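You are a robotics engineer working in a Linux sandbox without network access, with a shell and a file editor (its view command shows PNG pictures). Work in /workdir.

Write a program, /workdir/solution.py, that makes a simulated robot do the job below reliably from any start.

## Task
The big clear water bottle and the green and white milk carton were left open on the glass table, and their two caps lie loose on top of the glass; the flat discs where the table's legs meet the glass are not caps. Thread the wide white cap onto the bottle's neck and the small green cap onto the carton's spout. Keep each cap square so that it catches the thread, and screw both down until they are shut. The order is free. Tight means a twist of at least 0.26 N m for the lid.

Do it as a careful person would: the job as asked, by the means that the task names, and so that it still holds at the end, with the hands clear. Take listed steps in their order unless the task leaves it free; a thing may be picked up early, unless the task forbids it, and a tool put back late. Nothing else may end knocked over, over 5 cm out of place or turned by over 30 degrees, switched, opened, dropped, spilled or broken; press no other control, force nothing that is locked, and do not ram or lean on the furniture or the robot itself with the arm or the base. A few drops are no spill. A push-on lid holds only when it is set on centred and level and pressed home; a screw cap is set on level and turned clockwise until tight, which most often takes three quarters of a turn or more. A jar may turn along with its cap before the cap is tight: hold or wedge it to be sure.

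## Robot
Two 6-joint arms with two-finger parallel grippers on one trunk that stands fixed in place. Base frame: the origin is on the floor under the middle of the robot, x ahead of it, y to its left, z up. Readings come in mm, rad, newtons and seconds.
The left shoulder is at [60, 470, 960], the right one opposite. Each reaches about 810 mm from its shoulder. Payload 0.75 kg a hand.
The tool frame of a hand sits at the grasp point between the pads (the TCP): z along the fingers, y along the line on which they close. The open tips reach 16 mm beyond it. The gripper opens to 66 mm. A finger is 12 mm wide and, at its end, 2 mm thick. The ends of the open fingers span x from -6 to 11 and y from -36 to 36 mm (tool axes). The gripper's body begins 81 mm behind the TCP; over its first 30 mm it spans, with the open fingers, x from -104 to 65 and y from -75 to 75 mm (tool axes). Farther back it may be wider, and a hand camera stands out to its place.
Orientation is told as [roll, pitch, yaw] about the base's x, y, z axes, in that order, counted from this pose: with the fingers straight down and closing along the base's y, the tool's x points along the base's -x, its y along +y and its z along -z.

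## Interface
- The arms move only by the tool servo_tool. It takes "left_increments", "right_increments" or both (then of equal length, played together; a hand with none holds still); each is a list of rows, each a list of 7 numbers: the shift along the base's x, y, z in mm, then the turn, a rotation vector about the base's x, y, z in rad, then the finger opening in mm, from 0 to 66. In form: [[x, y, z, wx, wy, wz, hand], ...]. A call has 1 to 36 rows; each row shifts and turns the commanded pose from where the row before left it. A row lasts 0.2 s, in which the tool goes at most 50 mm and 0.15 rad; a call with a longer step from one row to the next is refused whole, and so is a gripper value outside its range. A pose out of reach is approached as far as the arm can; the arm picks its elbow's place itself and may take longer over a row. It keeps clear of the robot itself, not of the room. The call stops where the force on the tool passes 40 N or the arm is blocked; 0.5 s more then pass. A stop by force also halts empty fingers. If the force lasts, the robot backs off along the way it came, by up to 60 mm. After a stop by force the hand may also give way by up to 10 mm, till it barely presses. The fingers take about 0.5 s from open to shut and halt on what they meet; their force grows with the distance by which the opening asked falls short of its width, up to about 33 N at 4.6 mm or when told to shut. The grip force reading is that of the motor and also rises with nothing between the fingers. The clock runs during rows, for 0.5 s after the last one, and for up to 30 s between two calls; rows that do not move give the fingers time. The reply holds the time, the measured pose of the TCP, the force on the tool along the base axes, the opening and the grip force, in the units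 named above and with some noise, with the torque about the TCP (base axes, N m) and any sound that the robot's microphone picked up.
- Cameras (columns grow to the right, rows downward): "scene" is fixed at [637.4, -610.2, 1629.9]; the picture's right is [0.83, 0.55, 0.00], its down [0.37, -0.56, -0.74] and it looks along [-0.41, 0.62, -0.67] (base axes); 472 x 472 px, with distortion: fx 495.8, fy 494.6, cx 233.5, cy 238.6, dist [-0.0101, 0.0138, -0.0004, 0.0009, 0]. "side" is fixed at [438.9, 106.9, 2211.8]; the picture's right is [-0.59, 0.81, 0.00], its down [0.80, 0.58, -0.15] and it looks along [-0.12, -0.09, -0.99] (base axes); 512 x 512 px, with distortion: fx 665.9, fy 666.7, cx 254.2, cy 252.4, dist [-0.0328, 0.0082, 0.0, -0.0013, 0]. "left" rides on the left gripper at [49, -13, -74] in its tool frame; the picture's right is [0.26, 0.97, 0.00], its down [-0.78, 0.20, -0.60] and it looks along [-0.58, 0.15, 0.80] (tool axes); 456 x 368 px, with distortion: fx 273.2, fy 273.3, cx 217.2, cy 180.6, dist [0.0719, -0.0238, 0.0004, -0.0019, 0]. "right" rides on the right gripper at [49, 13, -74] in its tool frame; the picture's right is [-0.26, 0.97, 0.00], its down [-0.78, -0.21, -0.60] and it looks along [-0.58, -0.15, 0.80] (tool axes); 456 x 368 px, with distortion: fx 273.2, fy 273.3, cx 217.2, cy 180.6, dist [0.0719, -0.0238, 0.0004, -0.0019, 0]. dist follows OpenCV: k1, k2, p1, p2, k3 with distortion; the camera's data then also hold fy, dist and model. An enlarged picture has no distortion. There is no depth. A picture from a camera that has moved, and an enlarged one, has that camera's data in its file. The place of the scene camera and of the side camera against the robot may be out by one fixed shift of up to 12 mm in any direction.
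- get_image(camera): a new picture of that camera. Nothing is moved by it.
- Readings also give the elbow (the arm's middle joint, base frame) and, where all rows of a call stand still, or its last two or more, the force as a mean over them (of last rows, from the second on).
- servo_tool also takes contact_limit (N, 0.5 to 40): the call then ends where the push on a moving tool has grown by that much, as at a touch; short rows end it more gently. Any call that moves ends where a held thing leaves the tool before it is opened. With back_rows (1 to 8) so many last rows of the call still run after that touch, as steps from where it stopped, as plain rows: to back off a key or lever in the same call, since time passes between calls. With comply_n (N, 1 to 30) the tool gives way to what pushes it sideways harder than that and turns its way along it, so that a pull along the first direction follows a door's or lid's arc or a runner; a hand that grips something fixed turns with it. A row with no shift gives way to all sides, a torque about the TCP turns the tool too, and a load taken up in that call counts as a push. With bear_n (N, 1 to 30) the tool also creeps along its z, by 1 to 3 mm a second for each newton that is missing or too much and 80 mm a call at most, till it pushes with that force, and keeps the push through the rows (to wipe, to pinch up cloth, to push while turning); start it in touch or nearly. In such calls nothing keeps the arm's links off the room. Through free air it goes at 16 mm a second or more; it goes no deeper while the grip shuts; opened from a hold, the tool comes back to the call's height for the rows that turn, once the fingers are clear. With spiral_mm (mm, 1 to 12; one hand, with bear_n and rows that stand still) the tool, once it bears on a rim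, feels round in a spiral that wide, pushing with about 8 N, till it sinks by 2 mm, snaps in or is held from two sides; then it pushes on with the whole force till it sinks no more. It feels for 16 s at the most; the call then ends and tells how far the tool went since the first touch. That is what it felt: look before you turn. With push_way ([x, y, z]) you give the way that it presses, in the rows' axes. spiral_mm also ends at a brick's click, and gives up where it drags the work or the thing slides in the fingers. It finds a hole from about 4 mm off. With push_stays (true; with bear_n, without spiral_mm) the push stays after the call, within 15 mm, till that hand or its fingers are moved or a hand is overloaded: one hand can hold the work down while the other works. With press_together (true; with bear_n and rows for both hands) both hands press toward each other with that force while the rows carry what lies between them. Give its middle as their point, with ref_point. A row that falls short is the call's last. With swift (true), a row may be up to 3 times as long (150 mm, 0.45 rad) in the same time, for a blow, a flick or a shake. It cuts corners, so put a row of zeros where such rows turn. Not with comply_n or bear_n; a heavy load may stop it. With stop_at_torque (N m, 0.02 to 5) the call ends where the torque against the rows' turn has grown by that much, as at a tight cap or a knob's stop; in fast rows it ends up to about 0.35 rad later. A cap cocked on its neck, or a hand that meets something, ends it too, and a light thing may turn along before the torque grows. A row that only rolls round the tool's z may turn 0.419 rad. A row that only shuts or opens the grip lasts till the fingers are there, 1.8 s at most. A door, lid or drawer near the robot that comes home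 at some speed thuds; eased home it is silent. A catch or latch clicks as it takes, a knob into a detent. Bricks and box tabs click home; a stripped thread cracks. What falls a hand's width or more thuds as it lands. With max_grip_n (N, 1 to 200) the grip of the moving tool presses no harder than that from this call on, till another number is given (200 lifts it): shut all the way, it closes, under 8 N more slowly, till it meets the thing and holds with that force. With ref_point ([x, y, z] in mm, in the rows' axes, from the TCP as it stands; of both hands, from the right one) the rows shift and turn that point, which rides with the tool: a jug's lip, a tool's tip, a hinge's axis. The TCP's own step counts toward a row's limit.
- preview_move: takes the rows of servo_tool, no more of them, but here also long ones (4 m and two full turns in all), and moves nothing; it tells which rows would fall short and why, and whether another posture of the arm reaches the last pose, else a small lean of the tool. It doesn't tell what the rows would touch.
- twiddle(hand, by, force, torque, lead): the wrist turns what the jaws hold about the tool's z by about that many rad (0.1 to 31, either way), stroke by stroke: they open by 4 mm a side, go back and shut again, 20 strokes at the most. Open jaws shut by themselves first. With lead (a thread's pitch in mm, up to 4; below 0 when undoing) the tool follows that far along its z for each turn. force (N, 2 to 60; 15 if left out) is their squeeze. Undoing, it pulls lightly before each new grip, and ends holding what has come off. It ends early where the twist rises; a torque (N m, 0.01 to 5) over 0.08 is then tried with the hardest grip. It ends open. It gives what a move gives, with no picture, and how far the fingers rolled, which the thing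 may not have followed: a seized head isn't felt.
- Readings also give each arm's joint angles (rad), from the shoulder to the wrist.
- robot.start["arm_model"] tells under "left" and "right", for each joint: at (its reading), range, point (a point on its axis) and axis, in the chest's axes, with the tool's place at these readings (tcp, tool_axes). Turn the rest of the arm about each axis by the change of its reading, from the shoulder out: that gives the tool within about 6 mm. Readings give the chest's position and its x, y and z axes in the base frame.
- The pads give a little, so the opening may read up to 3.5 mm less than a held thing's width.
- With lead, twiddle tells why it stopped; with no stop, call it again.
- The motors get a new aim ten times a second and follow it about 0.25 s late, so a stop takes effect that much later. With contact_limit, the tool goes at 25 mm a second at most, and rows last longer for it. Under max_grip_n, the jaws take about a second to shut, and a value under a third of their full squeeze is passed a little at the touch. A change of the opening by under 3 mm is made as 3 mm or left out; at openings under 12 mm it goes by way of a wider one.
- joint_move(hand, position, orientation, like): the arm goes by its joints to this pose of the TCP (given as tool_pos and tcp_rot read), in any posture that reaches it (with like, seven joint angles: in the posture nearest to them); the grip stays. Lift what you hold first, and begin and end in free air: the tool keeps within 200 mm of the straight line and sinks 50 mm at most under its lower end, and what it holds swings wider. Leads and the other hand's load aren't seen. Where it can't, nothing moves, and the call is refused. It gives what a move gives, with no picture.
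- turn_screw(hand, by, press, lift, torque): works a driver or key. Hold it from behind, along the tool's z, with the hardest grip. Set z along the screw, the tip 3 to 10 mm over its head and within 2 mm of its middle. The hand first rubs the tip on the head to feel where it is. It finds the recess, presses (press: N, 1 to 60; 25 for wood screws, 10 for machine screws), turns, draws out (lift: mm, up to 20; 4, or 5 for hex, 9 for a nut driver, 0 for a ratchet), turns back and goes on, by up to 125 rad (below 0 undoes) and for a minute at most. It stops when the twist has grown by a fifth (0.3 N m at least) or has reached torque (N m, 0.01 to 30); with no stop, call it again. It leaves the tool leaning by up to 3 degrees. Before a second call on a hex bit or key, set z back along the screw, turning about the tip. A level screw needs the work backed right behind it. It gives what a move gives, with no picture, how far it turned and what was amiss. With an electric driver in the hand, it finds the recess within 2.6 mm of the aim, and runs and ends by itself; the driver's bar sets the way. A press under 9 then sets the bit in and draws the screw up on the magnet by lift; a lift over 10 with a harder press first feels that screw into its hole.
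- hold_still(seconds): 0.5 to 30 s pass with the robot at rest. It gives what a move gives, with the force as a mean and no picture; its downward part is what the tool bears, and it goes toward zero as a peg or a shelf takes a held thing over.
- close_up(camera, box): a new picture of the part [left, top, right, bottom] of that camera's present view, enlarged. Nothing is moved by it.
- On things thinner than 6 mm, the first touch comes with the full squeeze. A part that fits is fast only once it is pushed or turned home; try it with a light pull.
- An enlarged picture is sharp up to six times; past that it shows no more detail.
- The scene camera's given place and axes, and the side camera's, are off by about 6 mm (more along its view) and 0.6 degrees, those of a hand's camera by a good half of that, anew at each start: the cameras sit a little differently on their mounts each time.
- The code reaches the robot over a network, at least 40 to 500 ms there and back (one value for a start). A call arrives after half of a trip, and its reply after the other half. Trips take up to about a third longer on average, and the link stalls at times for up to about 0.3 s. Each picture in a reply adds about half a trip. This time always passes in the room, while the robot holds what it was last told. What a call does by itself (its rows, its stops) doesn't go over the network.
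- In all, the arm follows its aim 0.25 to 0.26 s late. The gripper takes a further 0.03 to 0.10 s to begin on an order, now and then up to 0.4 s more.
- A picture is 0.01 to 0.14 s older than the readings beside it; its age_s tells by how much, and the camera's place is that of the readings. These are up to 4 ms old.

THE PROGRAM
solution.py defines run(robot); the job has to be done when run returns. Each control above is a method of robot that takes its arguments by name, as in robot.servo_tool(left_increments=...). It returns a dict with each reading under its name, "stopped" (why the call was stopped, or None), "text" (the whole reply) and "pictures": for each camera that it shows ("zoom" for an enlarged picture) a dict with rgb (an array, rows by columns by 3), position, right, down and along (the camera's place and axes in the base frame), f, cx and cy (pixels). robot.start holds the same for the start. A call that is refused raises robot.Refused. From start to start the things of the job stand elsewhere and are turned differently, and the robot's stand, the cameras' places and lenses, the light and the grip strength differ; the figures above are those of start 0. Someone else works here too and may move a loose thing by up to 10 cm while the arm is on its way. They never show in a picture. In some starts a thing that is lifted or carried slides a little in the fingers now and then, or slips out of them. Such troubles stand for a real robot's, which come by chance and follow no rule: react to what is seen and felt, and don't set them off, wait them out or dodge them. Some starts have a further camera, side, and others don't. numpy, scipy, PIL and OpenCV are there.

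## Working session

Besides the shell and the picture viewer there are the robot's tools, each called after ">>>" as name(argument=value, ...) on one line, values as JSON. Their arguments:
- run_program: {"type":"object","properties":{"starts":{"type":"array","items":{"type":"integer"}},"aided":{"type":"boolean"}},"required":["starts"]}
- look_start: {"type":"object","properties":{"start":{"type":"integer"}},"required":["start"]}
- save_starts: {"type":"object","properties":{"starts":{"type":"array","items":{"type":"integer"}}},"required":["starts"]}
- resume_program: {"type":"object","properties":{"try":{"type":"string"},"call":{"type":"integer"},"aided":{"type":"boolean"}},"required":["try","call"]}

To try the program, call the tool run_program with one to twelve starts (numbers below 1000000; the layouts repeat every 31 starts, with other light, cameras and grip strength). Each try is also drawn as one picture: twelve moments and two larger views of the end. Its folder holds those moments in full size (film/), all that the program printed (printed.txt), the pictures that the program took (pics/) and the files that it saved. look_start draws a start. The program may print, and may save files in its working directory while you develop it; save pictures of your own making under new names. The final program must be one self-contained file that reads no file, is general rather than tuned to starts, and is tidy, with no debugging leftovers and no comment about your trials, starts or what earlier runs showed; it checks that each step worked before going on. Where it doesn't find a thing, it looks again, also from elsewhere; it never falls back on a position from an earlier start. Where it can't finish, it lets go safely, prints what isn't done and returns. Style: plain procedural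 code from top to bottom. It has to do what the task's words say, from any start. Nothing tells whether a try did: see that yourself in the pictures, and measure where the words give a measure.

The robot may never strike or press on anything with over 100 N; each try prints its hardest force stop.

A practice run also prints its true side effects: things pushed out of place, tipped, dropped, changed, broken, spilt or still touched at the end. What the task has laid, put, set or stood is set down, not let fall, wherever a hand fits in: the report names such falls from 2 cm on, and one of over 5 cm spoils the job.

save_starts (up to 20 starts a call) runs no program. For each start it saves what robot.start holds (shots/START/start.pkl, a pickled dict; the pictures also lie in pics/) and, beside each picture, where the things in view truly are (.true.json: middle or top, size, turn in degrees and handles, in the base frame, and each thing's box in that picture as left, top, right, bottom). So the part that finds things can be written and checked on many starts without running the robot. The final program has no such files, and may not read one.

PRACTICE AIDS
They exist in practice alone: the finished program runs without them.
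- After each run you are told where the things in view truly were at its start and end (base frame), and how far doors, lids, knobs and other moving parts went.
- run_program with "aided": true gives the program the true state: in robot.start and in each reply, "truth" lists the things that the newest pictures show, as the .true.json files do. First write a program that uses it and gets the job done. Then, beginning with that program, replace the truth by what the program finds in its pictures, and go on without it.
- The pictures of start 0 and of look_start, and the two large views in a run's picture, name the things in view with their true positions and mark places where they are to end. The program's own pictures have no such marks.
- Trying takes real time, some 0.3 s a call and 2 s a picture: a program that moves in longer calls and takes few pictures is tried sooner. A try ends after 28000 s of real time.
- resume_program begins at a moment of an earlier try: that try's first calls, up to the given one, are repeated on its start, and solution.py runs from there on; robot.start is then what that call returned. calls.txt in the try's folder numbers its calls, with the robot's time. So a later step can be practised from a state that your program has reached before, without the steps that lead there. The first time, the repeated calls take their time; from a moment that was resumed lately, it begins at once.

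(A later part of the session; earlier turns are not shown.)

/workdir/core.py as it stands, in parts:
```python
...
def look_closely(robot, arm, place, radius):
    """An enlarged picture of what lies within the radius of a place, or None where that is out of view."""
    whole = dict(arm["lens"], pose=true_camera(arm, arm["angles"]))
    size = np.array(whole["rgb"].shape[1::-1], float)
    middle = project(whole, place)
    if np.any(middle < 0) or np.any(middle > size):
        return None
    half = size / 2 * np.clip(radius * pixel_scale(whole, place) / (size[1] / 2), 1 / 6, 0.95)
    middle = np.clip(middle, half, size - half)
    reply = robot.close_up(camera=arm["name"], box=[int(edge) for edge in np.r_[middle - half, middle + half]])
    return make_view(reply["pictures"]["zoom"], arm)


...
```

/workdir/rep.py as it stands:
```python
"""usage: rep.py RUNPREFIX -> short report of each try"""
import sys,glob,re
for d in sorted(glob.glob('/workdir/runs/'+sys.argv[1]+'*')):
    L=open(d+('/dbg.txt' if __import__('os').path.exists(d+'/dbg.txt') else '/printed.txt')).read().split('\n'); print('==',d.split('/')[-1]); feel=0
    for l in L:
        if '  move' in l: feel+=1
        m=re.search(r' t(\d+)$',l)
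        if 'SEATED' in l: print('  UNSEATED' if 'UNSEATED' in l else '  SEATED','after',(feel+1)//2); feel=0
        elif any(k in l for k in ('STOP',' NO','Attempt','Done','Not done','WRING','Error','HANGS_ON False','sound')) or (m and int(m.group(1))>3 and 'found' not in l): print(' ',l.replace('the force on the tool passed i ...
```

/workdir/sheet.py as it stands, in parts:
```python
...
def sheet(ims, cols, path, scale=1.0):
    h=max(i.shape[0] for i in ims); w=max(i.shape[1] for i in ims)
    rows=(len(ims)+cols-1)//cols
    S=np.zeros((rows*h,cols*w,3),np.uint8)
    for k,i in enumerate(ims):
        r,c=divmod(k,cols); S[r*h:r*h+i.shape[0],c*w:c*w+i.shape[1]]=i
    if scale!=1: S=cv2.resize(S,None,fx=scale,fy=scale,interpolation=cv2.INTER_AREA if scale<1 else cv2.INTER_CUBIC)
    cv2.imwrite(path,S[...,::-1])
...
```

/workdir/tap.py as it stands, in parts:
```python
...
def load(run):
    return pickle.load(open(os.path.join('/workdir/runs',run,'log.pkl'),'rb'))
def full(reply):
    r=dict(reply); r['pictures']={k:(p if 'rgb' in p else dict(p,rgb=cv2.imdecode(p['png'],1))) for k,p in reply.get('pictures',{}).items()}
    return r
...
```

```bash
cd /workdir && cat runs/044_start5/printed.txt; cat runs/043_start57/printed.txt; python rep.py 042; cat runs/042_start5/dbg.txt | head -150
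```

```text
bias 0 0 [ 0. -0.  0.]
  155 hook [4.9 0.7 0.6] wc[475, -9, 1053] y-157 t15 bottle[480, 0, 894] y-90 t0
  156 swept [-2.8  2.2 -2.5] wc[480, -3, 1050] y-157 t15 bottle[480, 0, 894] y-90 t0
  157 level [-0.7  0.4 -7.4] wc[479, -1, 1046] y-156 t1 bottle[480, 0, 894] y-90 t0
  158 down [ -0.9   0.2 -18. ] wc[479, 0, 1036] y-156 t1 bottle[480, 0, 894] y-90 t0
   held [-8.92 -0.06 -4.59] [-0.71  0.   -0.71] wc[479, -1, 1065] y-156 t1 bottle[480, 0, 894] y-90 t0
bias -2 -1 [0.  2.2 0. ]
  171 hook [ 3.6 -0.7 -0.3] wc[476, -4, 1052] y-155 t15 bottle[480, 0, 894] y-90 t0
  172 swept [-2.9  2.2 -2.8] wc[481, 0, 1050] y-157 t15 bottle[481, 2, 895] y-90 t1
  173 level [ 1.   0.7 -6.6] wc[480, 1, 1046] y-156 t1 bottle[480, 0, 894] y-90 t0
  174 down [  0.7   0.6 -15.2] wc[480, 1, 1038] y-156 t1 bottle[480, 0, 894] y-90 t0
   held [-9.62 -1.07 -2.78] [-0.71  0.   -0.71] wc[479, 1, 1065] y-156 t0 bottle[480, 0, 894] y-90 t0
bias -4 -1 [0.9 4.  0. ]
  186 hook [ 4.8 -0.4 -0.2] wc[475, -4, 1053] y-157 t15 bottle[480, 0, 894] y-90 t0
  187 swept [-1.8  0.6 -0.6] wc[478, 1, 1052] y-156 t15 bottle[480, 2, 895] y-90 t1
  188 level [ 0.6  1.4 -7.4] wc[480, 2, 1046] y-155 t1 bottle[480, 0, 894] y-90 t0
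  189 down [  0.7   1.2 -17.4] wc[480, 2, 1036] y-156 t1 bottle[480, 0, 894] y-90 t0
   held [-8.96 -0.12 -4.28] [-0.71  0.   -0.71] wc[476, 6, 1069] y-156 t0 bottle[480, 0, 894] y-90 t0
bias 1 -3 [-3.1  0.5 -0. ]
  195 hook [ 5.7 -0.1 -0.3] wc[472, -8, 1052] y-156 t14 bottle[480, 0, 894] y-90 t0
  196 swept [-3.7  1.8 -1.9] wc[478, 0, 1051] y-156 t15 bottle[480, 1, 894] y-90 t0
  197 level [-0.9  0.5 -1.1] wc[477, 1, 1052] y-156 t1 bottle[480, 0, 894] y-90 t0
  198 down [-1.6  0.6 -1.3] wc[477, 1, 1052] y-155 t2 bottle[480, 0, 894] y-90 t0
   held [-9.63 -1.14 -2.5 ] [-0.71  0.   -0.71] wc[477, -1, 1072] y-155 t1 bottle[480, 0, 894] y-90 t0
bias -2 2 [2.7 0.9 0. ]
  205 hook [ 3.9 -0.6  1.2] wc[477, -7, 1054] y-157 t15 bottle[480, 0, 894] y-90 t0
  206 swept [-1.8  0.5 -2.2] wc[480, -2, 1051] y-156 t15 bottle[480, 1, 894] y-90 t0
  207 level [-0.5  0.2 -9. ] wc[481, 0, 1045] y-156 t0 bottle[480, 0, 894] y-90 t0
  208 down [  0.3  -0.3 -15.9] wc[480, 0, 1038] y-156 t1 bottle[480, 0, 894] y-90 t0
   held [-8.91 -0.18 -4.18] [-0.71  0.   -0.71] wc[482, -1, 1069] y-155 t1 bottle[480, 0, 894] y-90 t0
bias -2 -4 [-2.6  3.6  0. ]
  219 hook [ 4.5  0.5 -0.2] wc[474, -4, 1052] y-156 t15 bottle[480, 1, 894] y-90 t0
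  220 swept [-3.5 -1.  -1.5] wc[476, 4, 1051] y-156 t15 bottle[479, 3, 895] y-90 t1
  221 level [ 1.3  2.8 -6.8] wc[479, 1, 1046] y-156 t0 bottle[480, 0, 894] y-90 t0
  222 down [ -0.2   1.3 -16.2] wc[478, 3, 1037] y-156 t1 bottle[479, 1, 894] y-90 t0
   held [-9.65 -1.15 -2.25] [-0.71  0.   -0.71] wc[474, 5, 1070] y-155 t1 bottle[480, 0, 894] y-90 t0
Attempt 1 at the white cap on the bottle failed: the cap does not go onto the neck
Done: the green cap on the carton is shut, with a twist of 0.33 N m.
Done: the white cap on the bottle is shut, with a twist of 0.69 N m.
== 042_start1
  [26|53] measure 761 NO
  SEATED after 1
  [148|195] WRING  [470.1 135.9 988.8] tw 0.30 rel 271 turned 270 along 34 gc[475, 140, 981] y71 t0 carton[475, 140, 866] y64 t0
  [180|253] measure 778 NO
  SEATED after 1
  [265|376] WRING  [ 429.   -36.2 1042.4] tw 0.65 rel 270 turned 277 along 33 wc[427, -41, 1027] y-99 t0 bottle[427, -41, 894] y-128 t0
  [271|389] Done: the green cap on the carton is shut, with a twist of 0.30 N m.
  [271|389] Done: the white cap on the bottle is shut, with a twist of 0.65 N m.
== 042_start29
  SEATED after 1
  [111|178] WRING  [340.8 220.8 988. ] tw 0.29 rel 270 turned 286 along 34 gc[332, 221, 981] y44 t0 carton[332, 221, 866] y114 t0
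  [126|201] WRING  [340.2 220.6 987.5] tw 0.29 rel 270 turned 291 along 35 gc[332, 221, 981] y43 t0 carton[332, 221, 866] y113 t0
  [150|247] measure 778 NO
  SEATED after 5
  [259|420] WRING  [ 500.   148.  1042.3] tw 0.61 rel 271 turned 270 along 27 wc[491, 147, 1027] y56 t0 bottle[491, 147, 894] y143 t0
  [265|433] Done: the green cap on the carton is shut, with a twist of 0.29 N m.
  [265|433] Done: the white cap on the bottle is shut, with a twist of 0.61 N m.
== 042_start5
  SEATED after 1
  [102|154] WRING  [337.1 192.8 988.9] tw 0.35 rel 271 turned 273 along 24 gc[334, 197, 981] y-130 t0 carton[334, 197, 866] y-19 t0
  [134|212] measure 778 NO
  UNSEATED after 7
  SEATED after 1
  [272|409] WRING  [ 479.4    2.4 1042.2] tw 0.49 rel 270 turned 270 along 27 wc[475, 3, 1027] y-93 t0 bottle[475, 3, 894] y-117 t0
  [284|430] WRING  [ 478.7   -0.3 1041.9] tw 0.49 rel 270 turned 270 along 34 wc[476, 1, 1027] y-100 t0 bottle[476, 1, 894] y-124 t0
  [301|458] Done: the green cap on the carton is shut, with a twist of 0.35 N m.
  [301|458] Done: the white cap on the bottle is shut, with a twist of 0.49 N m.
[7|17] found [(array([332., 186., 983.]), [[342.0, 88.0], [334.0, 230.0], [336.0, 200.0]]), (array([ 482.,  -10., 1011.]), [[362.0, -150.0], [330.0, -198.0], [364.0, 190.0]])] gc[340, 100, 755] y-90 t0 carton[331, 195, 866] y5 t0 bottle[480, 0, 894] y-90 t0
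[7|17] plan left 4.4 30 30
[7|17] plan right -inf 0 0
[10|25] measure 983 ok [337.8 191.7 987.8] [5.8 5.7 5.1] m0.79 s1.00
[13|31] measure 983 ok [331.2 193.3 981.6] [-8.3  2.1 -1.9] m0.70 s1.00
[16|37] measure 983 ok [331.9 189.3 983.5] [-2.2 -0.9  0.2] m0.86 s1.00
[19|43] measure 983 ok [333.1 190.7 982.5] [-0.2  0.4 -1.2] m0.74 s1.00
[22|47] measure 983 ok [333.6 190.4 982.9] [-0.4 -0.2 -0.5] m0.96 s1.00
[22|47] neck [333.74 190.65 983.52] err [ 0.3  0.1  0.  -2.2 -1.3  0.2 -0.3  0.   0. ] [-5.6  1.2  2.9]
[23|47] plan left 9.0 230 -20
[26|53] measure 761 ok [341.3  93.4 762.7] [-0.7  5.4  1.4] m0.91 s1.00
[29|57] measure 761 ok [340.5  93.5 761.1] [-1.   0.1 -0.7] m0.92 s1.00
[35|64] held [0.8 0.4 8. ] [ 0.34  0.   -0.94] scale 0.995 fit [ 0.  -0.1 -0.5] [ 0.  -0.8] m0.78 26.1 33.0
[37|66] held [0.8 0.4 8. ] [ 0.34  0.   -0.94] scale 0.995 fit [-0.  -0.1 -0.4] [-0.4  0.1] m0.74 26.1 33.6
[37|66] FETCH_CAP  [333.7 190.7 983.5] tw 0.00 rel 0 turned 0 along 0 gc[342, 97, 774] y-90 t1 carton[331, 195, 866] y5 t0
[40|77] held [0.8 0.4 8. ] [ 0.34  0.   -0.94] scale 0.995 fit [ 0.4 -0.4  0.9] [-1.6  0.8] m0.76 26.1 32.3
[41|77] measure 983 ok [333.4 190.7 983.6] [-0.3  0.1  0. ] m0.99 s1.00
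[45|84]   move [ 1.1 -1.4 -0.3] gc[332, 194, 984] y165 t0 carton[332, 195, 867] y5 t0
[45|84] SEATED rel 0 turned 0 along 0 gc[332, 194, 984] y165 t0 carton[332, 195, 867] y5 t0
[47|86]   step 27/27 press 6 [334.8 188.  989.5] [-11.   6.   2.] e1.67 tw -0.05 strain 0 rel 27 turned 26 along 1 gc[333, 192, 984] y138 t1 carton[332, 194, 867] y5 t1
[49|89]   step 26/26 press 6 [334.7 187.8 989. ] [-10.   7.   3.] e1.56 tw -0.06 strain 0 rel 53 turned 52 along 1 gc[333, 192, 984] y111 t1 carton[332, 194, 867] y4 t1
[51|91]   step 26/27 press 6 [334.7 189.8 988.5] [-11.   8.   5.] e1.42 tw 0.03 strain 0 rel 79 turned 78 along 2 gc[332, 194, 983] y85 t0 carton[332, 195, 867] y4 t0
[51|91] TURN_CAP  [334.7 189.8 989.6] tw 0.00 rel 79 turned 78 along 2 gc[332, 194, 983] y85 t0 carton[332, 195, 867] y4 t0
[53|93] HANGS_ON True [334.7 189.8 988.5] tw 0.00 rel 79 turned 78 along 2 gc[333, 195, 1000] y85 t1 carton[334, 196, 884] y4 t1
[55|96] SET_DOWN  [334.8 189.6 988.8] tw 0.00 rel 79 turned 78 along 2 gc[332, 193, 984] y85 t1 carton[332, 196, 867] y4 t1
[55|96] plan_strokes [ 119. -211.    0.]
[57|101] LET_GO  [334.8 189.6 988.8] tw 0.00 rel 78 turned 78 along 2 gc[332, 198, 983] y85 t0 carton[332, 198, 866] y3 t0
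[59|104] measure 987 ok [335.1 193.7 987.7] [ 0.3  4.1 -1.3] m0.64 s1.00
[66|113] REGRIP  [335.1 193.7 987.7] tw 0.00 rel 78 turned 78 along 2 gc[333, 198, 983] y85 t0 carton[333, 198, 867] y3 t0
[68|116]   step 32/32 press 6 [335.9 193.8 987.3] [-2.  2.  8.] e1.44 tw 0.01 strain 0 rel 109 turned 109 along 3 gc[333, 198, 983] y54 t0 carton[333, 198, 867] y3 t0
[70|119]   step 33/33 press 6 [336.4 193.6 986.7] [-10.  11.   3.] e1.44 tw -0.03 strain 0 rel 141 turned 142 along 3 gc[334, 198, 983] y21 t0 carton[333, 198, 867] y2 t0
[72|122]   step 32/32 press 6 [337.1 193.9 986.6] [-6.  5.  8.] e1.44 tw -0.04 strain 0 rel 173 turned 173 along 4 gc[334, 198, 982] y-11 t0 carton[334, 198, 867] y2 t0
[74|124]   step 33/33 press 6 [336.9 193.2 986.2] [-1.  1. 11.] e1.43 tw 0.01 strain 0 rel 205 turned 205 along 5 gc[334, 197, 982] y-44 t0 carton[334, 198, 867] y1 t0
[76|127]   step 33/32 press 6 [337.2 192.1 986. ] [-4.  5.  6.] e1.43 tw -0.04 strain 0 rel 238 turned 237 along 5 gc[334, 197, 982] y-77 t1 carton[334, 198, 867] y1 t1
[76|127] TURN_CAP  [337.2 192.1 987.7] tw 0.00 rel 238 turned 237 along 5 gc[334, 197, 982] y-77 t1 carton[334, 198, 867] y1 t1
[76|127] plan_strokes [ 120. -210.    0.]
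[79|132] LET_GO  [337.2 192.1 987.7] tw 0.00 rel 238 turned 237 along 5 gc[333, 199, 981] y-77 t0 carton[333, 199, 866] y1 t0
[81|135] measure 987 ok [335.9 194.6 988.9] [-1.2  2.6  1.7] m0.89 s1.00
[86|142] REGRIP  [335.9 194.6 988.9] tw 0.00 rel 238 turned 237 along 5 gc[333, 199, 981] y-77 t0 carton[333, 199, 867] y1 t0
[87|143]   step 0/0 press 11 [336.2 194.3 988.8] [-6.  4. 18.] e1.44 tw -0.07 strain 0 rel 238 turned 237 along 5 gc[333, 199, 981] y-77 t0 carton[333, 199, 866] y1 t0
[88|144]   step 0/0 press 22 [336.3 194.2 988.8] [ 0. -0. 31.] e1.44 tw -0.04 strain 0 rel 238 turned 237 along 5 gc[333, 198, 981] y-77 t0 carton[333, 199, 866] y1 t0
[90|146]   step 17/18 press 22 [336.4 194.  988.7] [-8. 11. 18.] e1.44 tw 0.09 strain 0 rel 255 turned 254 along 5 gc[334, 198, 981] y-94 t0 carton[333, 198, 867] y1 t0
[92|147]   step 7/7 press 22 [336.7 193.9 988.8] [-8.  9. 21.] e1.43 tw 0.12 strain 0 rel 260 turned 261 along 5 gc[334, 198, 981] y-101 t0 carton[334, 198, 866] y-1 t0
[94|148]   step 7/7 press 22 [336.8 193.9 988.7] [-8. 12. 19.] e1.43 tw 0.24 strain 7 rel 266 turned 266 along 6 gc[334, 198, 981] y-107 t0 carton[334, 198, 866] y-1 t0
[96|150]   step 6/7 press 22 [336.9 193.7 988.6] [ 3.  0. 30.] e1.43 tw 0.25 strain 13 rel 271 turned 271 along 7 gc[334, 198, 981] y-113 t0 carton[334, 198, 866] y-2 t0
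[98|151]   step 6/7 press 22 [336.4 192.4 988.6] [-4.  6. 21.] e1.43 tw 0.35 strain 19 rel 271 turned 272 along 13 gc[334, 197, 981] y-119 t0 carton[334, 197, 866] y-8 t0
[100|153]   step 6/7 press 22 [336.4 192.5 988.6] [-8.  9. 20.] e1.43 tw 0.34 strain 25 rel 271 turned 272 along 19 gc[334, 197, 981] y-125 t0 carton[334, 197, 866] y-14 t0
[102|154]   step 6/7 press 22 [337.1 192.8 988.3] [-4.  4. 26.] e1.43 tw 0.35 strain 31 rel 271 turned 273 along 24 gc[334, 197, 981] y-130 t0 carton[334, 197, 866] y-19 t0
[102|154] WRING  [337.1 192.8 988.9] tw 0.35 rel 271 turned 273 along 24 gc[334, 197, 981] y-130 t0 carton[334, 197, 866] y-19 t0
[102|154] plan_strokes [ 120. -210.    0.]
[103|156]   step 0/0 press 2 [337.3 192.9 988.4] [-6.  6. -6.] e1.43 tw -0.04 strain 31 rel 271 turned 273 along 24 gc[335, 197, 981] y-130 t0 carton[335, 197, 867] y-19 t0
[105|158]   step -23/-24 press 2 [339.  192.4 988.1] [-5.  5.  6.] e1.43 tw -0.30 strain 31 rel 270 turned 272 along 1 gc[337, 196, 981] y-107 t0 carton[337, 196, 866] y3 t0
[105|158] TURN_CAP  [339.  192.4 988.9] tw 0.35 rel 270 turned 272 along 1 gc[337, 196, 981] y-107 t0 carton[337, 196, 866] y3 t0
[107|162] LET_GO  [339.  192.4 988.9] tw 0.35 rel 271 turned 272 along 1 gc[337, 196, 981] y-107 t0 carton[337, 196, 866] y4 t0
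[108|162] measure 987 ok [339.4 192.2 987.9] [ 0.4 -0.3  1. ] m0.89 s1.00
[109|162] LEAVE_AS_FOUND  [339.4 192.2 987.9] tw 0.35 rel 271 turned 272 along 2 gc[337, 196, 981] y-107 t0 carton[337, 196, 866] y4 t0
[109|162] plan left -7.4 310 45
[109|162] plan right 2.8 130 45
[120|187] measure 1011 ok [ 484.     0.4 1011.9] [ 2.  10.4  1.3] m0.76 s1.00
[123|191] measure 1011 ok [ 484.3   -0.4 1010.3] [ 0.1 -0.9 -0.4] m0.79 s1.00
[126|199] measure 1011 ok [ 483.    -0.5 1010.3] [-1.6  0.3 -0.4] m0.74 s1.00
[129|203] measure 1011 ok [ 482.7   -0.5 1010.8] [-0.6  0.   0.1] m0.91 s1.00
[132|207] measure 1011 ok [ 483.6   -1.8 1010.9] [-0.2 -0.   0.2] m0.84 s1.00
[132|207] neck [ 484.03   -1.76 1010.74] err [ 0.4  0.   0.  -1.4 -0.6 -1.4  0.2 -0.2 -0. ] [-1.7  1.5 -0.2]
[132|207] plan right -0.1 130 45
[134|212] measure 778 NO
[137|215] measure 778 ok [ 363.1 -132.7  778.7] [ 1.1 17.3  0.5] m0.91 s1.00
[140|217] measure 778 ok [ 361.7 -131.3  778.3] [-0.7  0.8 -0.2] m0.88 s1.00
[147|225] held [-8.9  0.3 -5.1] [-0.71  0.   -0.71] scale 1.001 fit [ 0.  -0.1  0. ] [-1.   0.3] m0.94 44.6 32.8
[149|227] held [-8.9  0.3 -5.1] [-0.71  0.   -0.71] scale 1.001 fit [ 0.  -0.1 -0. ] [-1.8  0.3] m0.92 44.6 33.3
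[149|227] FETCH_CAP  [ 484.    -1.8 1010.7] tw 0.00 rel 0 turned 0 along 0 wc[362, -131, 782] y-90 t1 bottle[480, 0, 894] y-90 t0
[151|232] held [-9.6 -1.  -3.1] [-0.71  0.   -0.71] scale 1.001 fit [-0.  -0.1  0. ] [-0.5 -0.4] m0.87 44.6 32.3
[152|232] measure 1011 ok [ 483.2   -1.3 1010.4] [-0.8  0.5 -0.4] m0.74 s1.00
[156|239]   move [-0.7 -0.7 21.5] wc[478, -2, 1052] y-155 t1 bottle[480, 0, 894] y-90 t0
[157|241]   move [-0.  -1.1 24.8] wc[478, -2, 1056] y-156 t1 bottle[480, 0, 894] y-90 t0
[165|249] settle False 8 [-0.41 -0.34 -1.16] [0.47 0.14 0.5 ]
[166|251]   move [ 2.8 -0.  21.4] wc[481, -1, 1052] y-156 t1 bottle[480, 0, 894] y-90 t0
[167|252]   move [ 1.3 -1.2 25.1] wc[479, -3, 1056] y-156 t1 bottle[480, 0, 894] y-90 t0
[169|255]   move [-2.1  1.3 21.8] wc[476, 0, 1052] y-156 t1 bottle[480, 0, 894] y-90 t0
[170|256]   move [-1.6  0.  24.6] wc[476, -1, 1055] y-156 t1 bottle[480, 0, 894] y-90 t0
[174|261]   move [-0.1  1.1 20.6] wc[478, 0, 1051] y-155 t2 bottle[480, 0, 894] y-90 t0
[175|263]   move [ 0.5  0.  25.1] wc[478, -1, 1056] y-156 t1 bottle[480, 0, 894] y-90 t0
[182|271]   move [-1.3 -0.3 21.3] wc[477, -1, 1052] y-156 t0 bottle[480, 0, 894] y-90 t0
[183|272]   move [-1.8 -1.5 21.7] wc[476, -3, 1052] y-156 t0 bottle[480, 0, 894] y-90 t0
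[187|277]   move [-1.4  1.7 21.6] wc[477, 1, 1052] y-156 t1 bottle[480, 0, 894] y-90 t0
[188|278]   move [-0.3 -0.3 25.8] wc[478, -1, 1057] y-156 t1 bottle[480, 0, 894] y-90 t0
[192|283]   move [ 1.  -1.2 21.3] wc[479, -2, 1052] y-156 t0 bottle[480, 0, 894] y-90 t0
[193|284]   move [ 1.  -1.4 21.5] wc[479, -3, 1052] y-156 t1 bottle[480, 0, 894] y-90 t0
[194|286] UNSEATED rel 0 turned 0 along 0 wc[479, -2, 1064] y-156 t1 bottle[480, 0, 894] y-90 t0
[196|288] held [-9.6 -1.  -3.1] [-0.71  0.   -0.71] scale 1.001 fit [ 0. -0. -0.] [-0.9 -0.2] m0.89 44.6 33.1
[197|288] measure 1011 ok [ 483.4   -1.1 1010.6] [ 0.5  0.6 -0.2] m0.73 s1.00
[204|298]   move [ 0.2 -0.2 18.6] wc[479, -1, 1049] y-155 t1 bottle[480, 0, 894] y-90 t0
[205|300] SEATED rel 0 turned 0 along 0 wc[480, 1, 1031] y-156 t0 bottle[480, 0, 894] y-90 t0
[206|303]   step 25/25 press 6 [ 482.7    0.6 1044.6] [-17. -21.   2.] e0.96 tw -0.23 strain 0 rel 22 turned 25 along 0 wc[478, 2, 1031] y178 t1 bottle[477, 0, 895] y-94 t1
[207|306]   step 25/25 press 6 [ 481.6    2.8 1044.2] [-15. -26.  -7.] e0.73 tw -0.04 strain 0 rel 40 turned 50 along 0 wc[476, 5, 1030] y154 t0 bottle[475, 4, 894] y-100 t1
[207|306] TURN_CAP  [ 481.6    2.8 1044.2] tw 0.00 rel 40 turned 50 along 0 wc[476, 5, 1030] y154 t0 bottle[475, 4, 894] y-100 t1
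[207|306] plan_strokes [78. -2. 55.]
[210|310] LET_GO  [ 481.6    2.8 1044.2] tw 0.00 rel 40 turned 50 along 0 wc[475, 3, 1030] y154 t0 bottle[475, 3, 894] y-100 t0
[212|315] measure 1042 ok [ 478.1    1.8 1044.1] [-3.5 -0.9  0.4] m0.89 s1.00
[220|325] REGRIP  [ 478.1    1.8 1044.1] tw 0.00 rel 41 turned 50 along 0 wc[475, 3, 1030] y153 t0 bottle[475, 3, 894] y-100 t0
[221|328]   step 27/27 press 6 [ 478.     1.6 1044.3] [14. 14.  7.] e1.19 tw -0.07 strain 0 rel 67 turned 77 along 0 wc[475, 3, 1030] y127 t0 bottle[475, 3, 894] y-100 t0
[222|330]   step 27/27 press 6 [ 478.1    2.1 1044. ] [-11. -18.   4.] e1.09 tw -0.07 strain 0 rel 94 turned 104 along 0 wc[475, 3, 1029] y100 t0 bottle[475, 3, 894] y-100 t0
[223|332]   step 27/26 press 6 [ 478.1    1.9 1044.2] [-11. -24.  -0.] e0.68 tw -0.05 strain 0 rel 121 turned 130 along 0 wc[475, 3, 1029] y73 t0 bottle[475, 3, 894] y-100 t0
[223|332] TURN_CAP  [ 478.1    1.9 1044.1] tw 0.00 rel 121 turned 130 along 0 wc[475, 3, 1029] y73 t0 bottle[475, 3, 894] y-100 t0
[223|332] plan_strokes [78. -2. 55.]
[226|337] LET_GO  [ 478.1    1.9 1044.1] tw 0.00 rel 122 turned 130 along 0 wc[475, 3, 1029] y72 t0 bottle[475, 3, 894] y-100 t0
[228|343] measure 1042 ok [ 478.3    1.8 1043.3] [ 0.2 -0.1  0.5] m0.80 s1.00
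[236|353] REGRIP  [ 478.3    1.8 1043.3] tw 0.00 rel 121 turned 130 along 0 wc[475, 3, 1029] y73 t0 bottle[475, 3, 894] y-100 t0
[237|355]   step 27/27 press 6 [ 477.9    2.5 1043.3] [13. 13.  8.] e1.18 tw -0.04 strain 0 rel 146 turned 157 along 0 wc[474, 4, 1029] y46 t0 bottle[474, 4, 894] y-102 t0
[238|358]   step 27/27 press 6 [ 478.1    2.8 1042.9] [ -7. -13.   4.] e1.09 tw -0.05 strain 0 rel 173 turned 184 along 0 wc[474, 4, 1029] y19 t0 bottle[474, 4, 894] y-102 t0
[239|360]   step 27/27 press 6 [ 478.2    3.1 1042.8] [-10. -21.   2.] e0.68 tw -0.08 strain 0 rel 200 turned 211 along 0 wc[474, 4, 1028] y-8 t0 bottle[474, 4, 894] y-102 t0
[239|360] TURN_CAP  [ 478.2    3.1 1043.3] tw 0.00 rel 200 turned 211 along 0 wc[474, 4, 1028] y-8 t0 bottle[474, 4, 894] y-102 t0
[239|360] plan_strokes [79. -1. 55.]
[242|365] LET_GO  [ 478.2    3.1 1043.3] tw 0.00 rel 200 turned 211 along 0 wc[474, 4, 1028] y-8 t0 bottle[474, 4, 894] y-102 t0
[244|370] measure 1042 ok [ 478.7    4.  1042.2] [0.6 1.  0.3] m0.88 s1.00
[252|381] REGRIP  [ 478.7    4.  1042.2] tw 0.00 rel 199 turned 211 along 0 wc[475, 4, 1028] y-7 t0 bottle[475, 4, 894] y-102 t0
[253|383]   step 29/29 press 6 [ 478.7    3.4 1042.2] [17. 16.  8.] e1.20 tw -0.07 strain 0 rel 229 turned 240 along 0 wc[474, 4, 1028] y-37 t0 bottle[475, 4, 894] y-102 t0
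[253|383] TURN_CAP  [ 478.7    3.4 1042.2] tw 0.00 rel 229 turned 240 along 0 wc[474, 4, 1028] y-37 t0 bottle[475, 4, 894] y-102 t0
[253|383] plan_strokes [79. -1. 55.]
[256|388] LET_GO  [ 478.7    3.4 1042.2] tw 0.00 rel 228 turned 240 along 0 wc[475, 4, 1028] y-36 t0 bottle[475, 4, 894] y-102 t0
[258|390] measure 1042 ok [ 478.3    2.6 1042.2] [-0.5 -0.8  0.6] m0.61 s1.00
[263|397] REGRIP  [ 478.3    2.6 1042.2] tw 0.00 rel 228 turned 240 along 0 wc[475, 4, 1028] y-36 t0 bottle[475, 4, 894] y-102 t0
[264|398]   step -0/0 press 11 [ 477.9    3.2 1042.1] [ 1.  2. 20.] e1.18 tw -0.13 strain 0 rel 228 turned 240 along 0 wc[475, 5, 1028] y-36 t0 bottle[475, 4, 894] y-102 t0
[265|400]   step 0/0 press 22 [ 478.     3.1 1041.9] [-1. -2. 29.] e1.18 tw -0.11 strain 0 rel 228 turned 240 along 0 wc[475, 4, 1028] y-36 t0 bottle[475, 4, 894] y-102 t0
[266|401]   step 15/15 press 22 [ 477.7    3.2 1042.1] [-11. -13.  16.] e1.17 tw 0.03 strain 0 rel 244 turned 255 along 0 wc[475, 4, 1028] y-52 t0 bottle[475, 4, 894] y-102 t0
[267|403]   step 7/7 press 22 [ 478.     3.4 1041.8] [-14. -18.  19.] e1.14 tw 0.13 strain 0 rel 251 turned 262 along 0 wc[475, 4, 1028] y-59 t0 bottle[475, 4, 894] y-102 t0
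[268|404]   step 7/7 press 22 [ 477.9    3.3 1041.7] [-12. -18.  18.] e1.09 tw 0.25 strain 0 rel 258 turned 270 along 0 wc[475, 4, 1028] y-66 t0 bottle[475, 4, 894] y-102 t0
[269|405]   step 7/7 press 22 [ 477.9    3.4 1041.8] [-10. -19.  18.] e1.02 tw 0.38 strain 7 rel 265 turned 270 along 7 wc[475, 4, 1028] y-73 t0 bottle[475, 4, 894] y-102 t0
[270|406]   step 7/7 press 22 [ 477.8    3.3 1041.7] [ -9. -20.  18.] e0.92 tw 0.39 strain 14 rel 270 turned 270 along 14 wc[474, 4, 1027] y-80 t0 bottle[474, 4, 894] y-104 t0
[271|408]   step 7/7 press 22 [ 478.9    3.6 1041.5] [-11. -22.  18.] e0.80 tw 0.49 strain 21 rel 270 turned 270 along 20 wc[475, 4, 1027] y-86 t0 bottle[475, 4, 894] y-110 t0
[272|409]   step 7/7 press 22 [ 479.4    2.4 1041.4] [-12. -25.  17.] e0.67 tw 0.46 strain 27 rel 270 turned 270 along 27 wc[475, 3, 1027] y-93 t0 bottle[475, 3, 894] y-117 t0
[272|409] WRING  [ 479.4    2.4 1042.2] tw 0.49 rel 270 turned 270 along 27 wc[475, 3, 1027] y-93 t0 bottle[475, 3, 894] y-117 t0
[272|409] plan_strokes [78. -2. 55.]
[275|414] LET_GO  [ 479.4    2.4 1042.2] tw 0.49 rel 270 turned 270 along 27 wc[475, 3, 1027] y-93 t0 bottle[475, 3, 894] y-117 t0
[277|419] measure 1042 ok [ 478.7    1.3 1041.9] [-0.7 -1.1  0.6] m0.58 s1.00
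[281|426] REGRIP  [ 478.7    1.3 1041.9] tw 0.49 rel 270 turned 270 along 27 wc[476, 3, 1028] y-93 t0 bottle[476, 3, 894] y-117 t0
[282|427]   step -0/0 press 11 [ 479.3    1.8 1041.6] [-4. -3. 19.] e1.18 tw -0.12 strain 27 rel 270 turned 270 along 27 wc[476, 4, 1028] y-93 t0 bottle[476, 4, 894] y-117 t0
[283|429]   step 0/0 press 22 [ 479.     1.8 1041.4] [-10. -11.  22.] e1.18 tw -0.17 strain 27 rel 270 turned 270 along 27 wc[476, 4, 1027] y-93 t0 bottle[476, 3, 894] y-117 t0
[284|430]   step 7/7 press 22 [ 478.7   -0.3 1041.6] [ 9.  8. 20.] e1.19 tw 0.42 strain 34 rel 270 turned 270 along 34 wc[476, 1, 1027] y-100 t0 bottle[476, 1, 894] y-124 t0
[284|430] WRING  [ 478.7   -0.3 1041.9] tw 0.49 rel 270 turned 270 along 34 wc[476, 1, 1027] y-100 t0 bottle[476, 1, 894] y-124 t0
[284|430] plan_strokes [78. -7. 55.]
[287|435] LET_GO  [ 478.7   -0.3 1041.9] tw 0.49 rel 270 turned 270 along 34 wc[476, 1, 1027] y-100 t0 bottle[476, 1, 894] y-124 t0
[289|437] measure 1042 ok [ 478.8   -0.9 1042. ] [ 0.1 -0.6  0.8] m0.59 s1.00
[295|445] REGRIP  [ 478.8   -0.9 1042. ] tw 0.49 rel 270 turned 270 along 34 wc[476, 1, 1027] y-100 t0 bottle[476, 1, 894] y-124 t0
[296|446]   step 0/0 press 2 [ 478.3   -0.4 1042. ] [1. 0. 8.] e1.21 tw -0.11 strain 34 rel 270 turned 270 along 34 wc[476, 1, 1027] y-100 t0 bottle[476, 1, 894] y-124 t0
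[297|449]   step -34/-34 press 2 [ 481.9   -2.9 1041.9] [-18. -13.  -0.] e1.03 tw -0.80 strain 34 rel 269 turned 270 along 0 wc[479, -1, 1027] y-66 t0 bottle[479, -1, 894] y-91 t0
[297|449] TURN_CAP  [ 481.9   -2.9 1042. ] tw 0.49 rel 269 turned 270 along 0 wc[479, -1, 1027] y-66 t0 bottle[479, -1, 894] y-91 t0
[299|452] LET_GO  [ 481.9   -2.9 1042. ] tw 0.49 rel 269 turned 270 along 0 wc[479, -1, 1027] y-66 t0 bottle[479, -1, 894] y-91 t0
[300|452] measure 1042 ok [ 482.2   -2.4 1041.5] [0.3 0.5 0.3] m0.78 s1.00
[300|452] LEAVE_AS_FOUND  [ 482.2   -2.4 1041.5] tw 0.49 rel 269 turned 270 along 0 wc[479, -1, 1027] y-66 t0 bottle[479, -1, 894] y-91 t0
```

```bash
cd /workdir && cat > t_h3.py <<'E'
from tap import *
from sheet import sheet
L=load('044_start5'); ims=[]
for n,(m,k,r) in enumerate(L):
    if m=='close_up' and n>145:
        p=full(r)['pictures']['zoom']; print(n,k,p['f'],p['cx'],p['cy'],p['rgb'].shape,p.get('age_s'))
        im=p['rgb'].copy(); cv2.putText(im,str(n),(3,26),0,0.9,(255,255,0),2); ims.append(im)
sheet(ims,4,'t.png')
E
python t_h3.py; cat sheet.py
```

```text
147 {'camera': 'right', 'box': [67, 59, 368, 302]} 421.6 226.8 186.4 (373, 456, 3) 0.02
149 {'camera': 'right', 'box': [67, 60, 369, 304]} 420.4 226.1 184.2 (373, 456, 3) 0.029
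151 {'camera': 'right', 'box': [67, 60, 369, 304]} 420.4 226.1 184.2 (373, 456, 3) 0.019
152 {'camera': 'right', 'box': [113, 0, 291, 143]} 706.4 265.9 461.8 (373, 456, 3) 0.048
160 {'camera': 'right', 'box': [67, 61, 363, 300]} 428.7 230.6 186.4 (373, 456, 3) 0.035
176 {'camera': 'right', 'box': [67, 60, 368, 303]} 421.6 226.8 184.9 (373, 456, 3) 0.038
191 {'camera': 'right', 'box': [68, 61, 362, 299]} 431.4 230.6 187.1 (373, 456, 3) 0.041
200 {'camera': 'right', 'box': [67, 60, 367, 302]} 423.1 227.5 185.7 (373, 456, 3) 0.044
210 {'camera': 'right', 'box': [68, 61, 362, 298]} 431.4 230.6 187.9 (373, 456, 3) 0.048
224 {'camera': 'right', 'box': [67, 59, 367, 301]} 423.1 227.5 187.2 (373, 456, 3) 0.036
import sys, pickle, numpy as np, cv2
def sheet(ims, cols, path, scale=1.0):
    h=max(i.shape[0] for i in ims); w=max(i.shape[1] for i in ims)
    rows=(len(ims)+cols-1)//cols
    S=np.zeros((rows*h,cols*w,3),np.uint8)
    for k,i in enumerate(ims):
        r,c=divmod(k,cols); S[r*h:r*h+i.shape[0],c*w:c*w+i.shape[1]]=i
    if scale!=1: S=cv2.resize(S,None,fx=scale,fy=scale,interpolation=cv2.INTER_AREA if scale<1 else cv2.INTER_CUBIC)
    cv2.imwrite(path,S[...,::-1])
if __name__=='__main__':
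    cam=sys.argv[1]; a,b=int(sys.argv[2]),int(sys.argv[3])
    ims=[]
    for i in range(a,b):
        s=pickle.load(open(f'shots/{i}/start.pkl','rb'))
        if cam in s['pictures']:
            im=s['pictures'][cam]['rgb'].copy()
            cv2.putText(im,str(i),(5,20),0,0.7,(255,255,0),2)
            ims.append(im)
    sheet(ims,4,f'v/{cam}_{a}.png')
```

View /workdir/t.png

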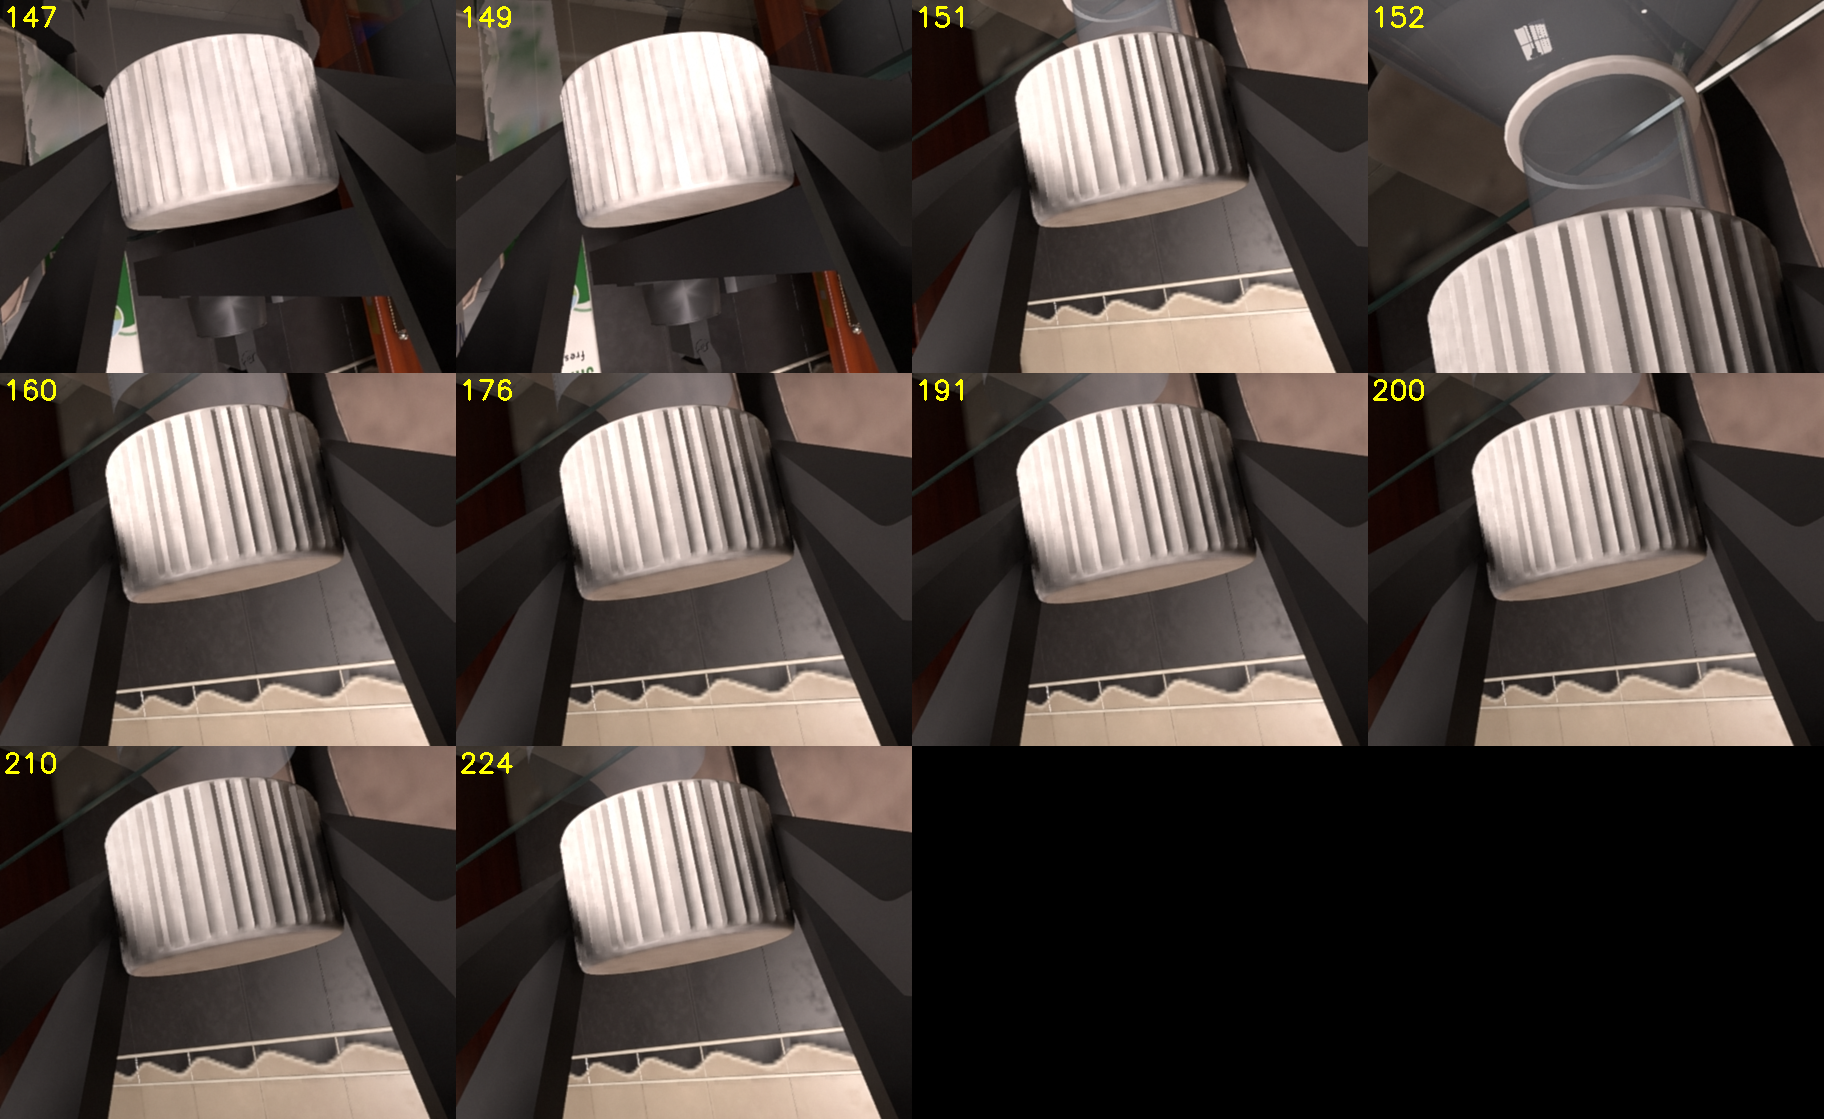

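```bash
cd /workdir && cat t_held.py fitsio.py; ls runs/*/fits.pkl
```

```text
import pickle, cv2, numpy as np, sys
from core import *
import core
ims=[]
for run,ns in (('036_start1',(40,42,208,210)),('036_start2',(44,47,138,140)),('036_start3',(41,43,162,164))):
    F=pickle.load(open(f'v/fits_{run}.pkl','rb'))
    for n in ns:
        o=F[n]; v=o['view']; sh=getattr(core,o['shape']); axis=o['a'][1]
        im=v['rgb'].copy()
        for p in project(v,outline(v,o['guess'],axis,sh['outlines'][0][0],40)[0]): cv2.circle(im,tuple((p*16).astype(int)),20,(255,0,0),-1,cv2.LINE_AA,4)
        cv2.putText(im,f'{run[4:]} {n}',(3,26),0,0.8,(255,255,0),2); ims.append(im)
rows=[np.hstack(ims[i:i+4]) for i in range(0,12,4)]
cv2.imwrite('t.png',np.vstack(rows)[...,::-1])
import pickle, cv2, numpy as np
def fits(run):
    F=pickle.load(open(f'/workdir/runs/{run}/fits.pkl','rb'))
    for o in F.values():
        v=o['view']; v['rgb']=cv2.imdecode(v.pop('png'),1); v['free']=cv2.imdecode(v.pop('mask'),0).astype(np.float32)/255
        rgb = cv2.GaussianBlur(v["rgb"].astype(np.float32), (0, 0), 0.7)
        v["white"] = np.log(rgb.min(2) + 12); v["green"] = np.log(rgb[..., 1] + 12) - np.log((rgb[..., 0] + rgb[..., 2]) / 2 + 12)
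    return F
runs/039_start19/fits.pkl
runs/039_start29/fits.pkl
runs/039_start3/fits.pkl
runs/039_start5/fits.pkl
runs/042_start1/fits.pkl
runs/042_start29/fits.pkl
runs/042_start5/fits.pkl
```

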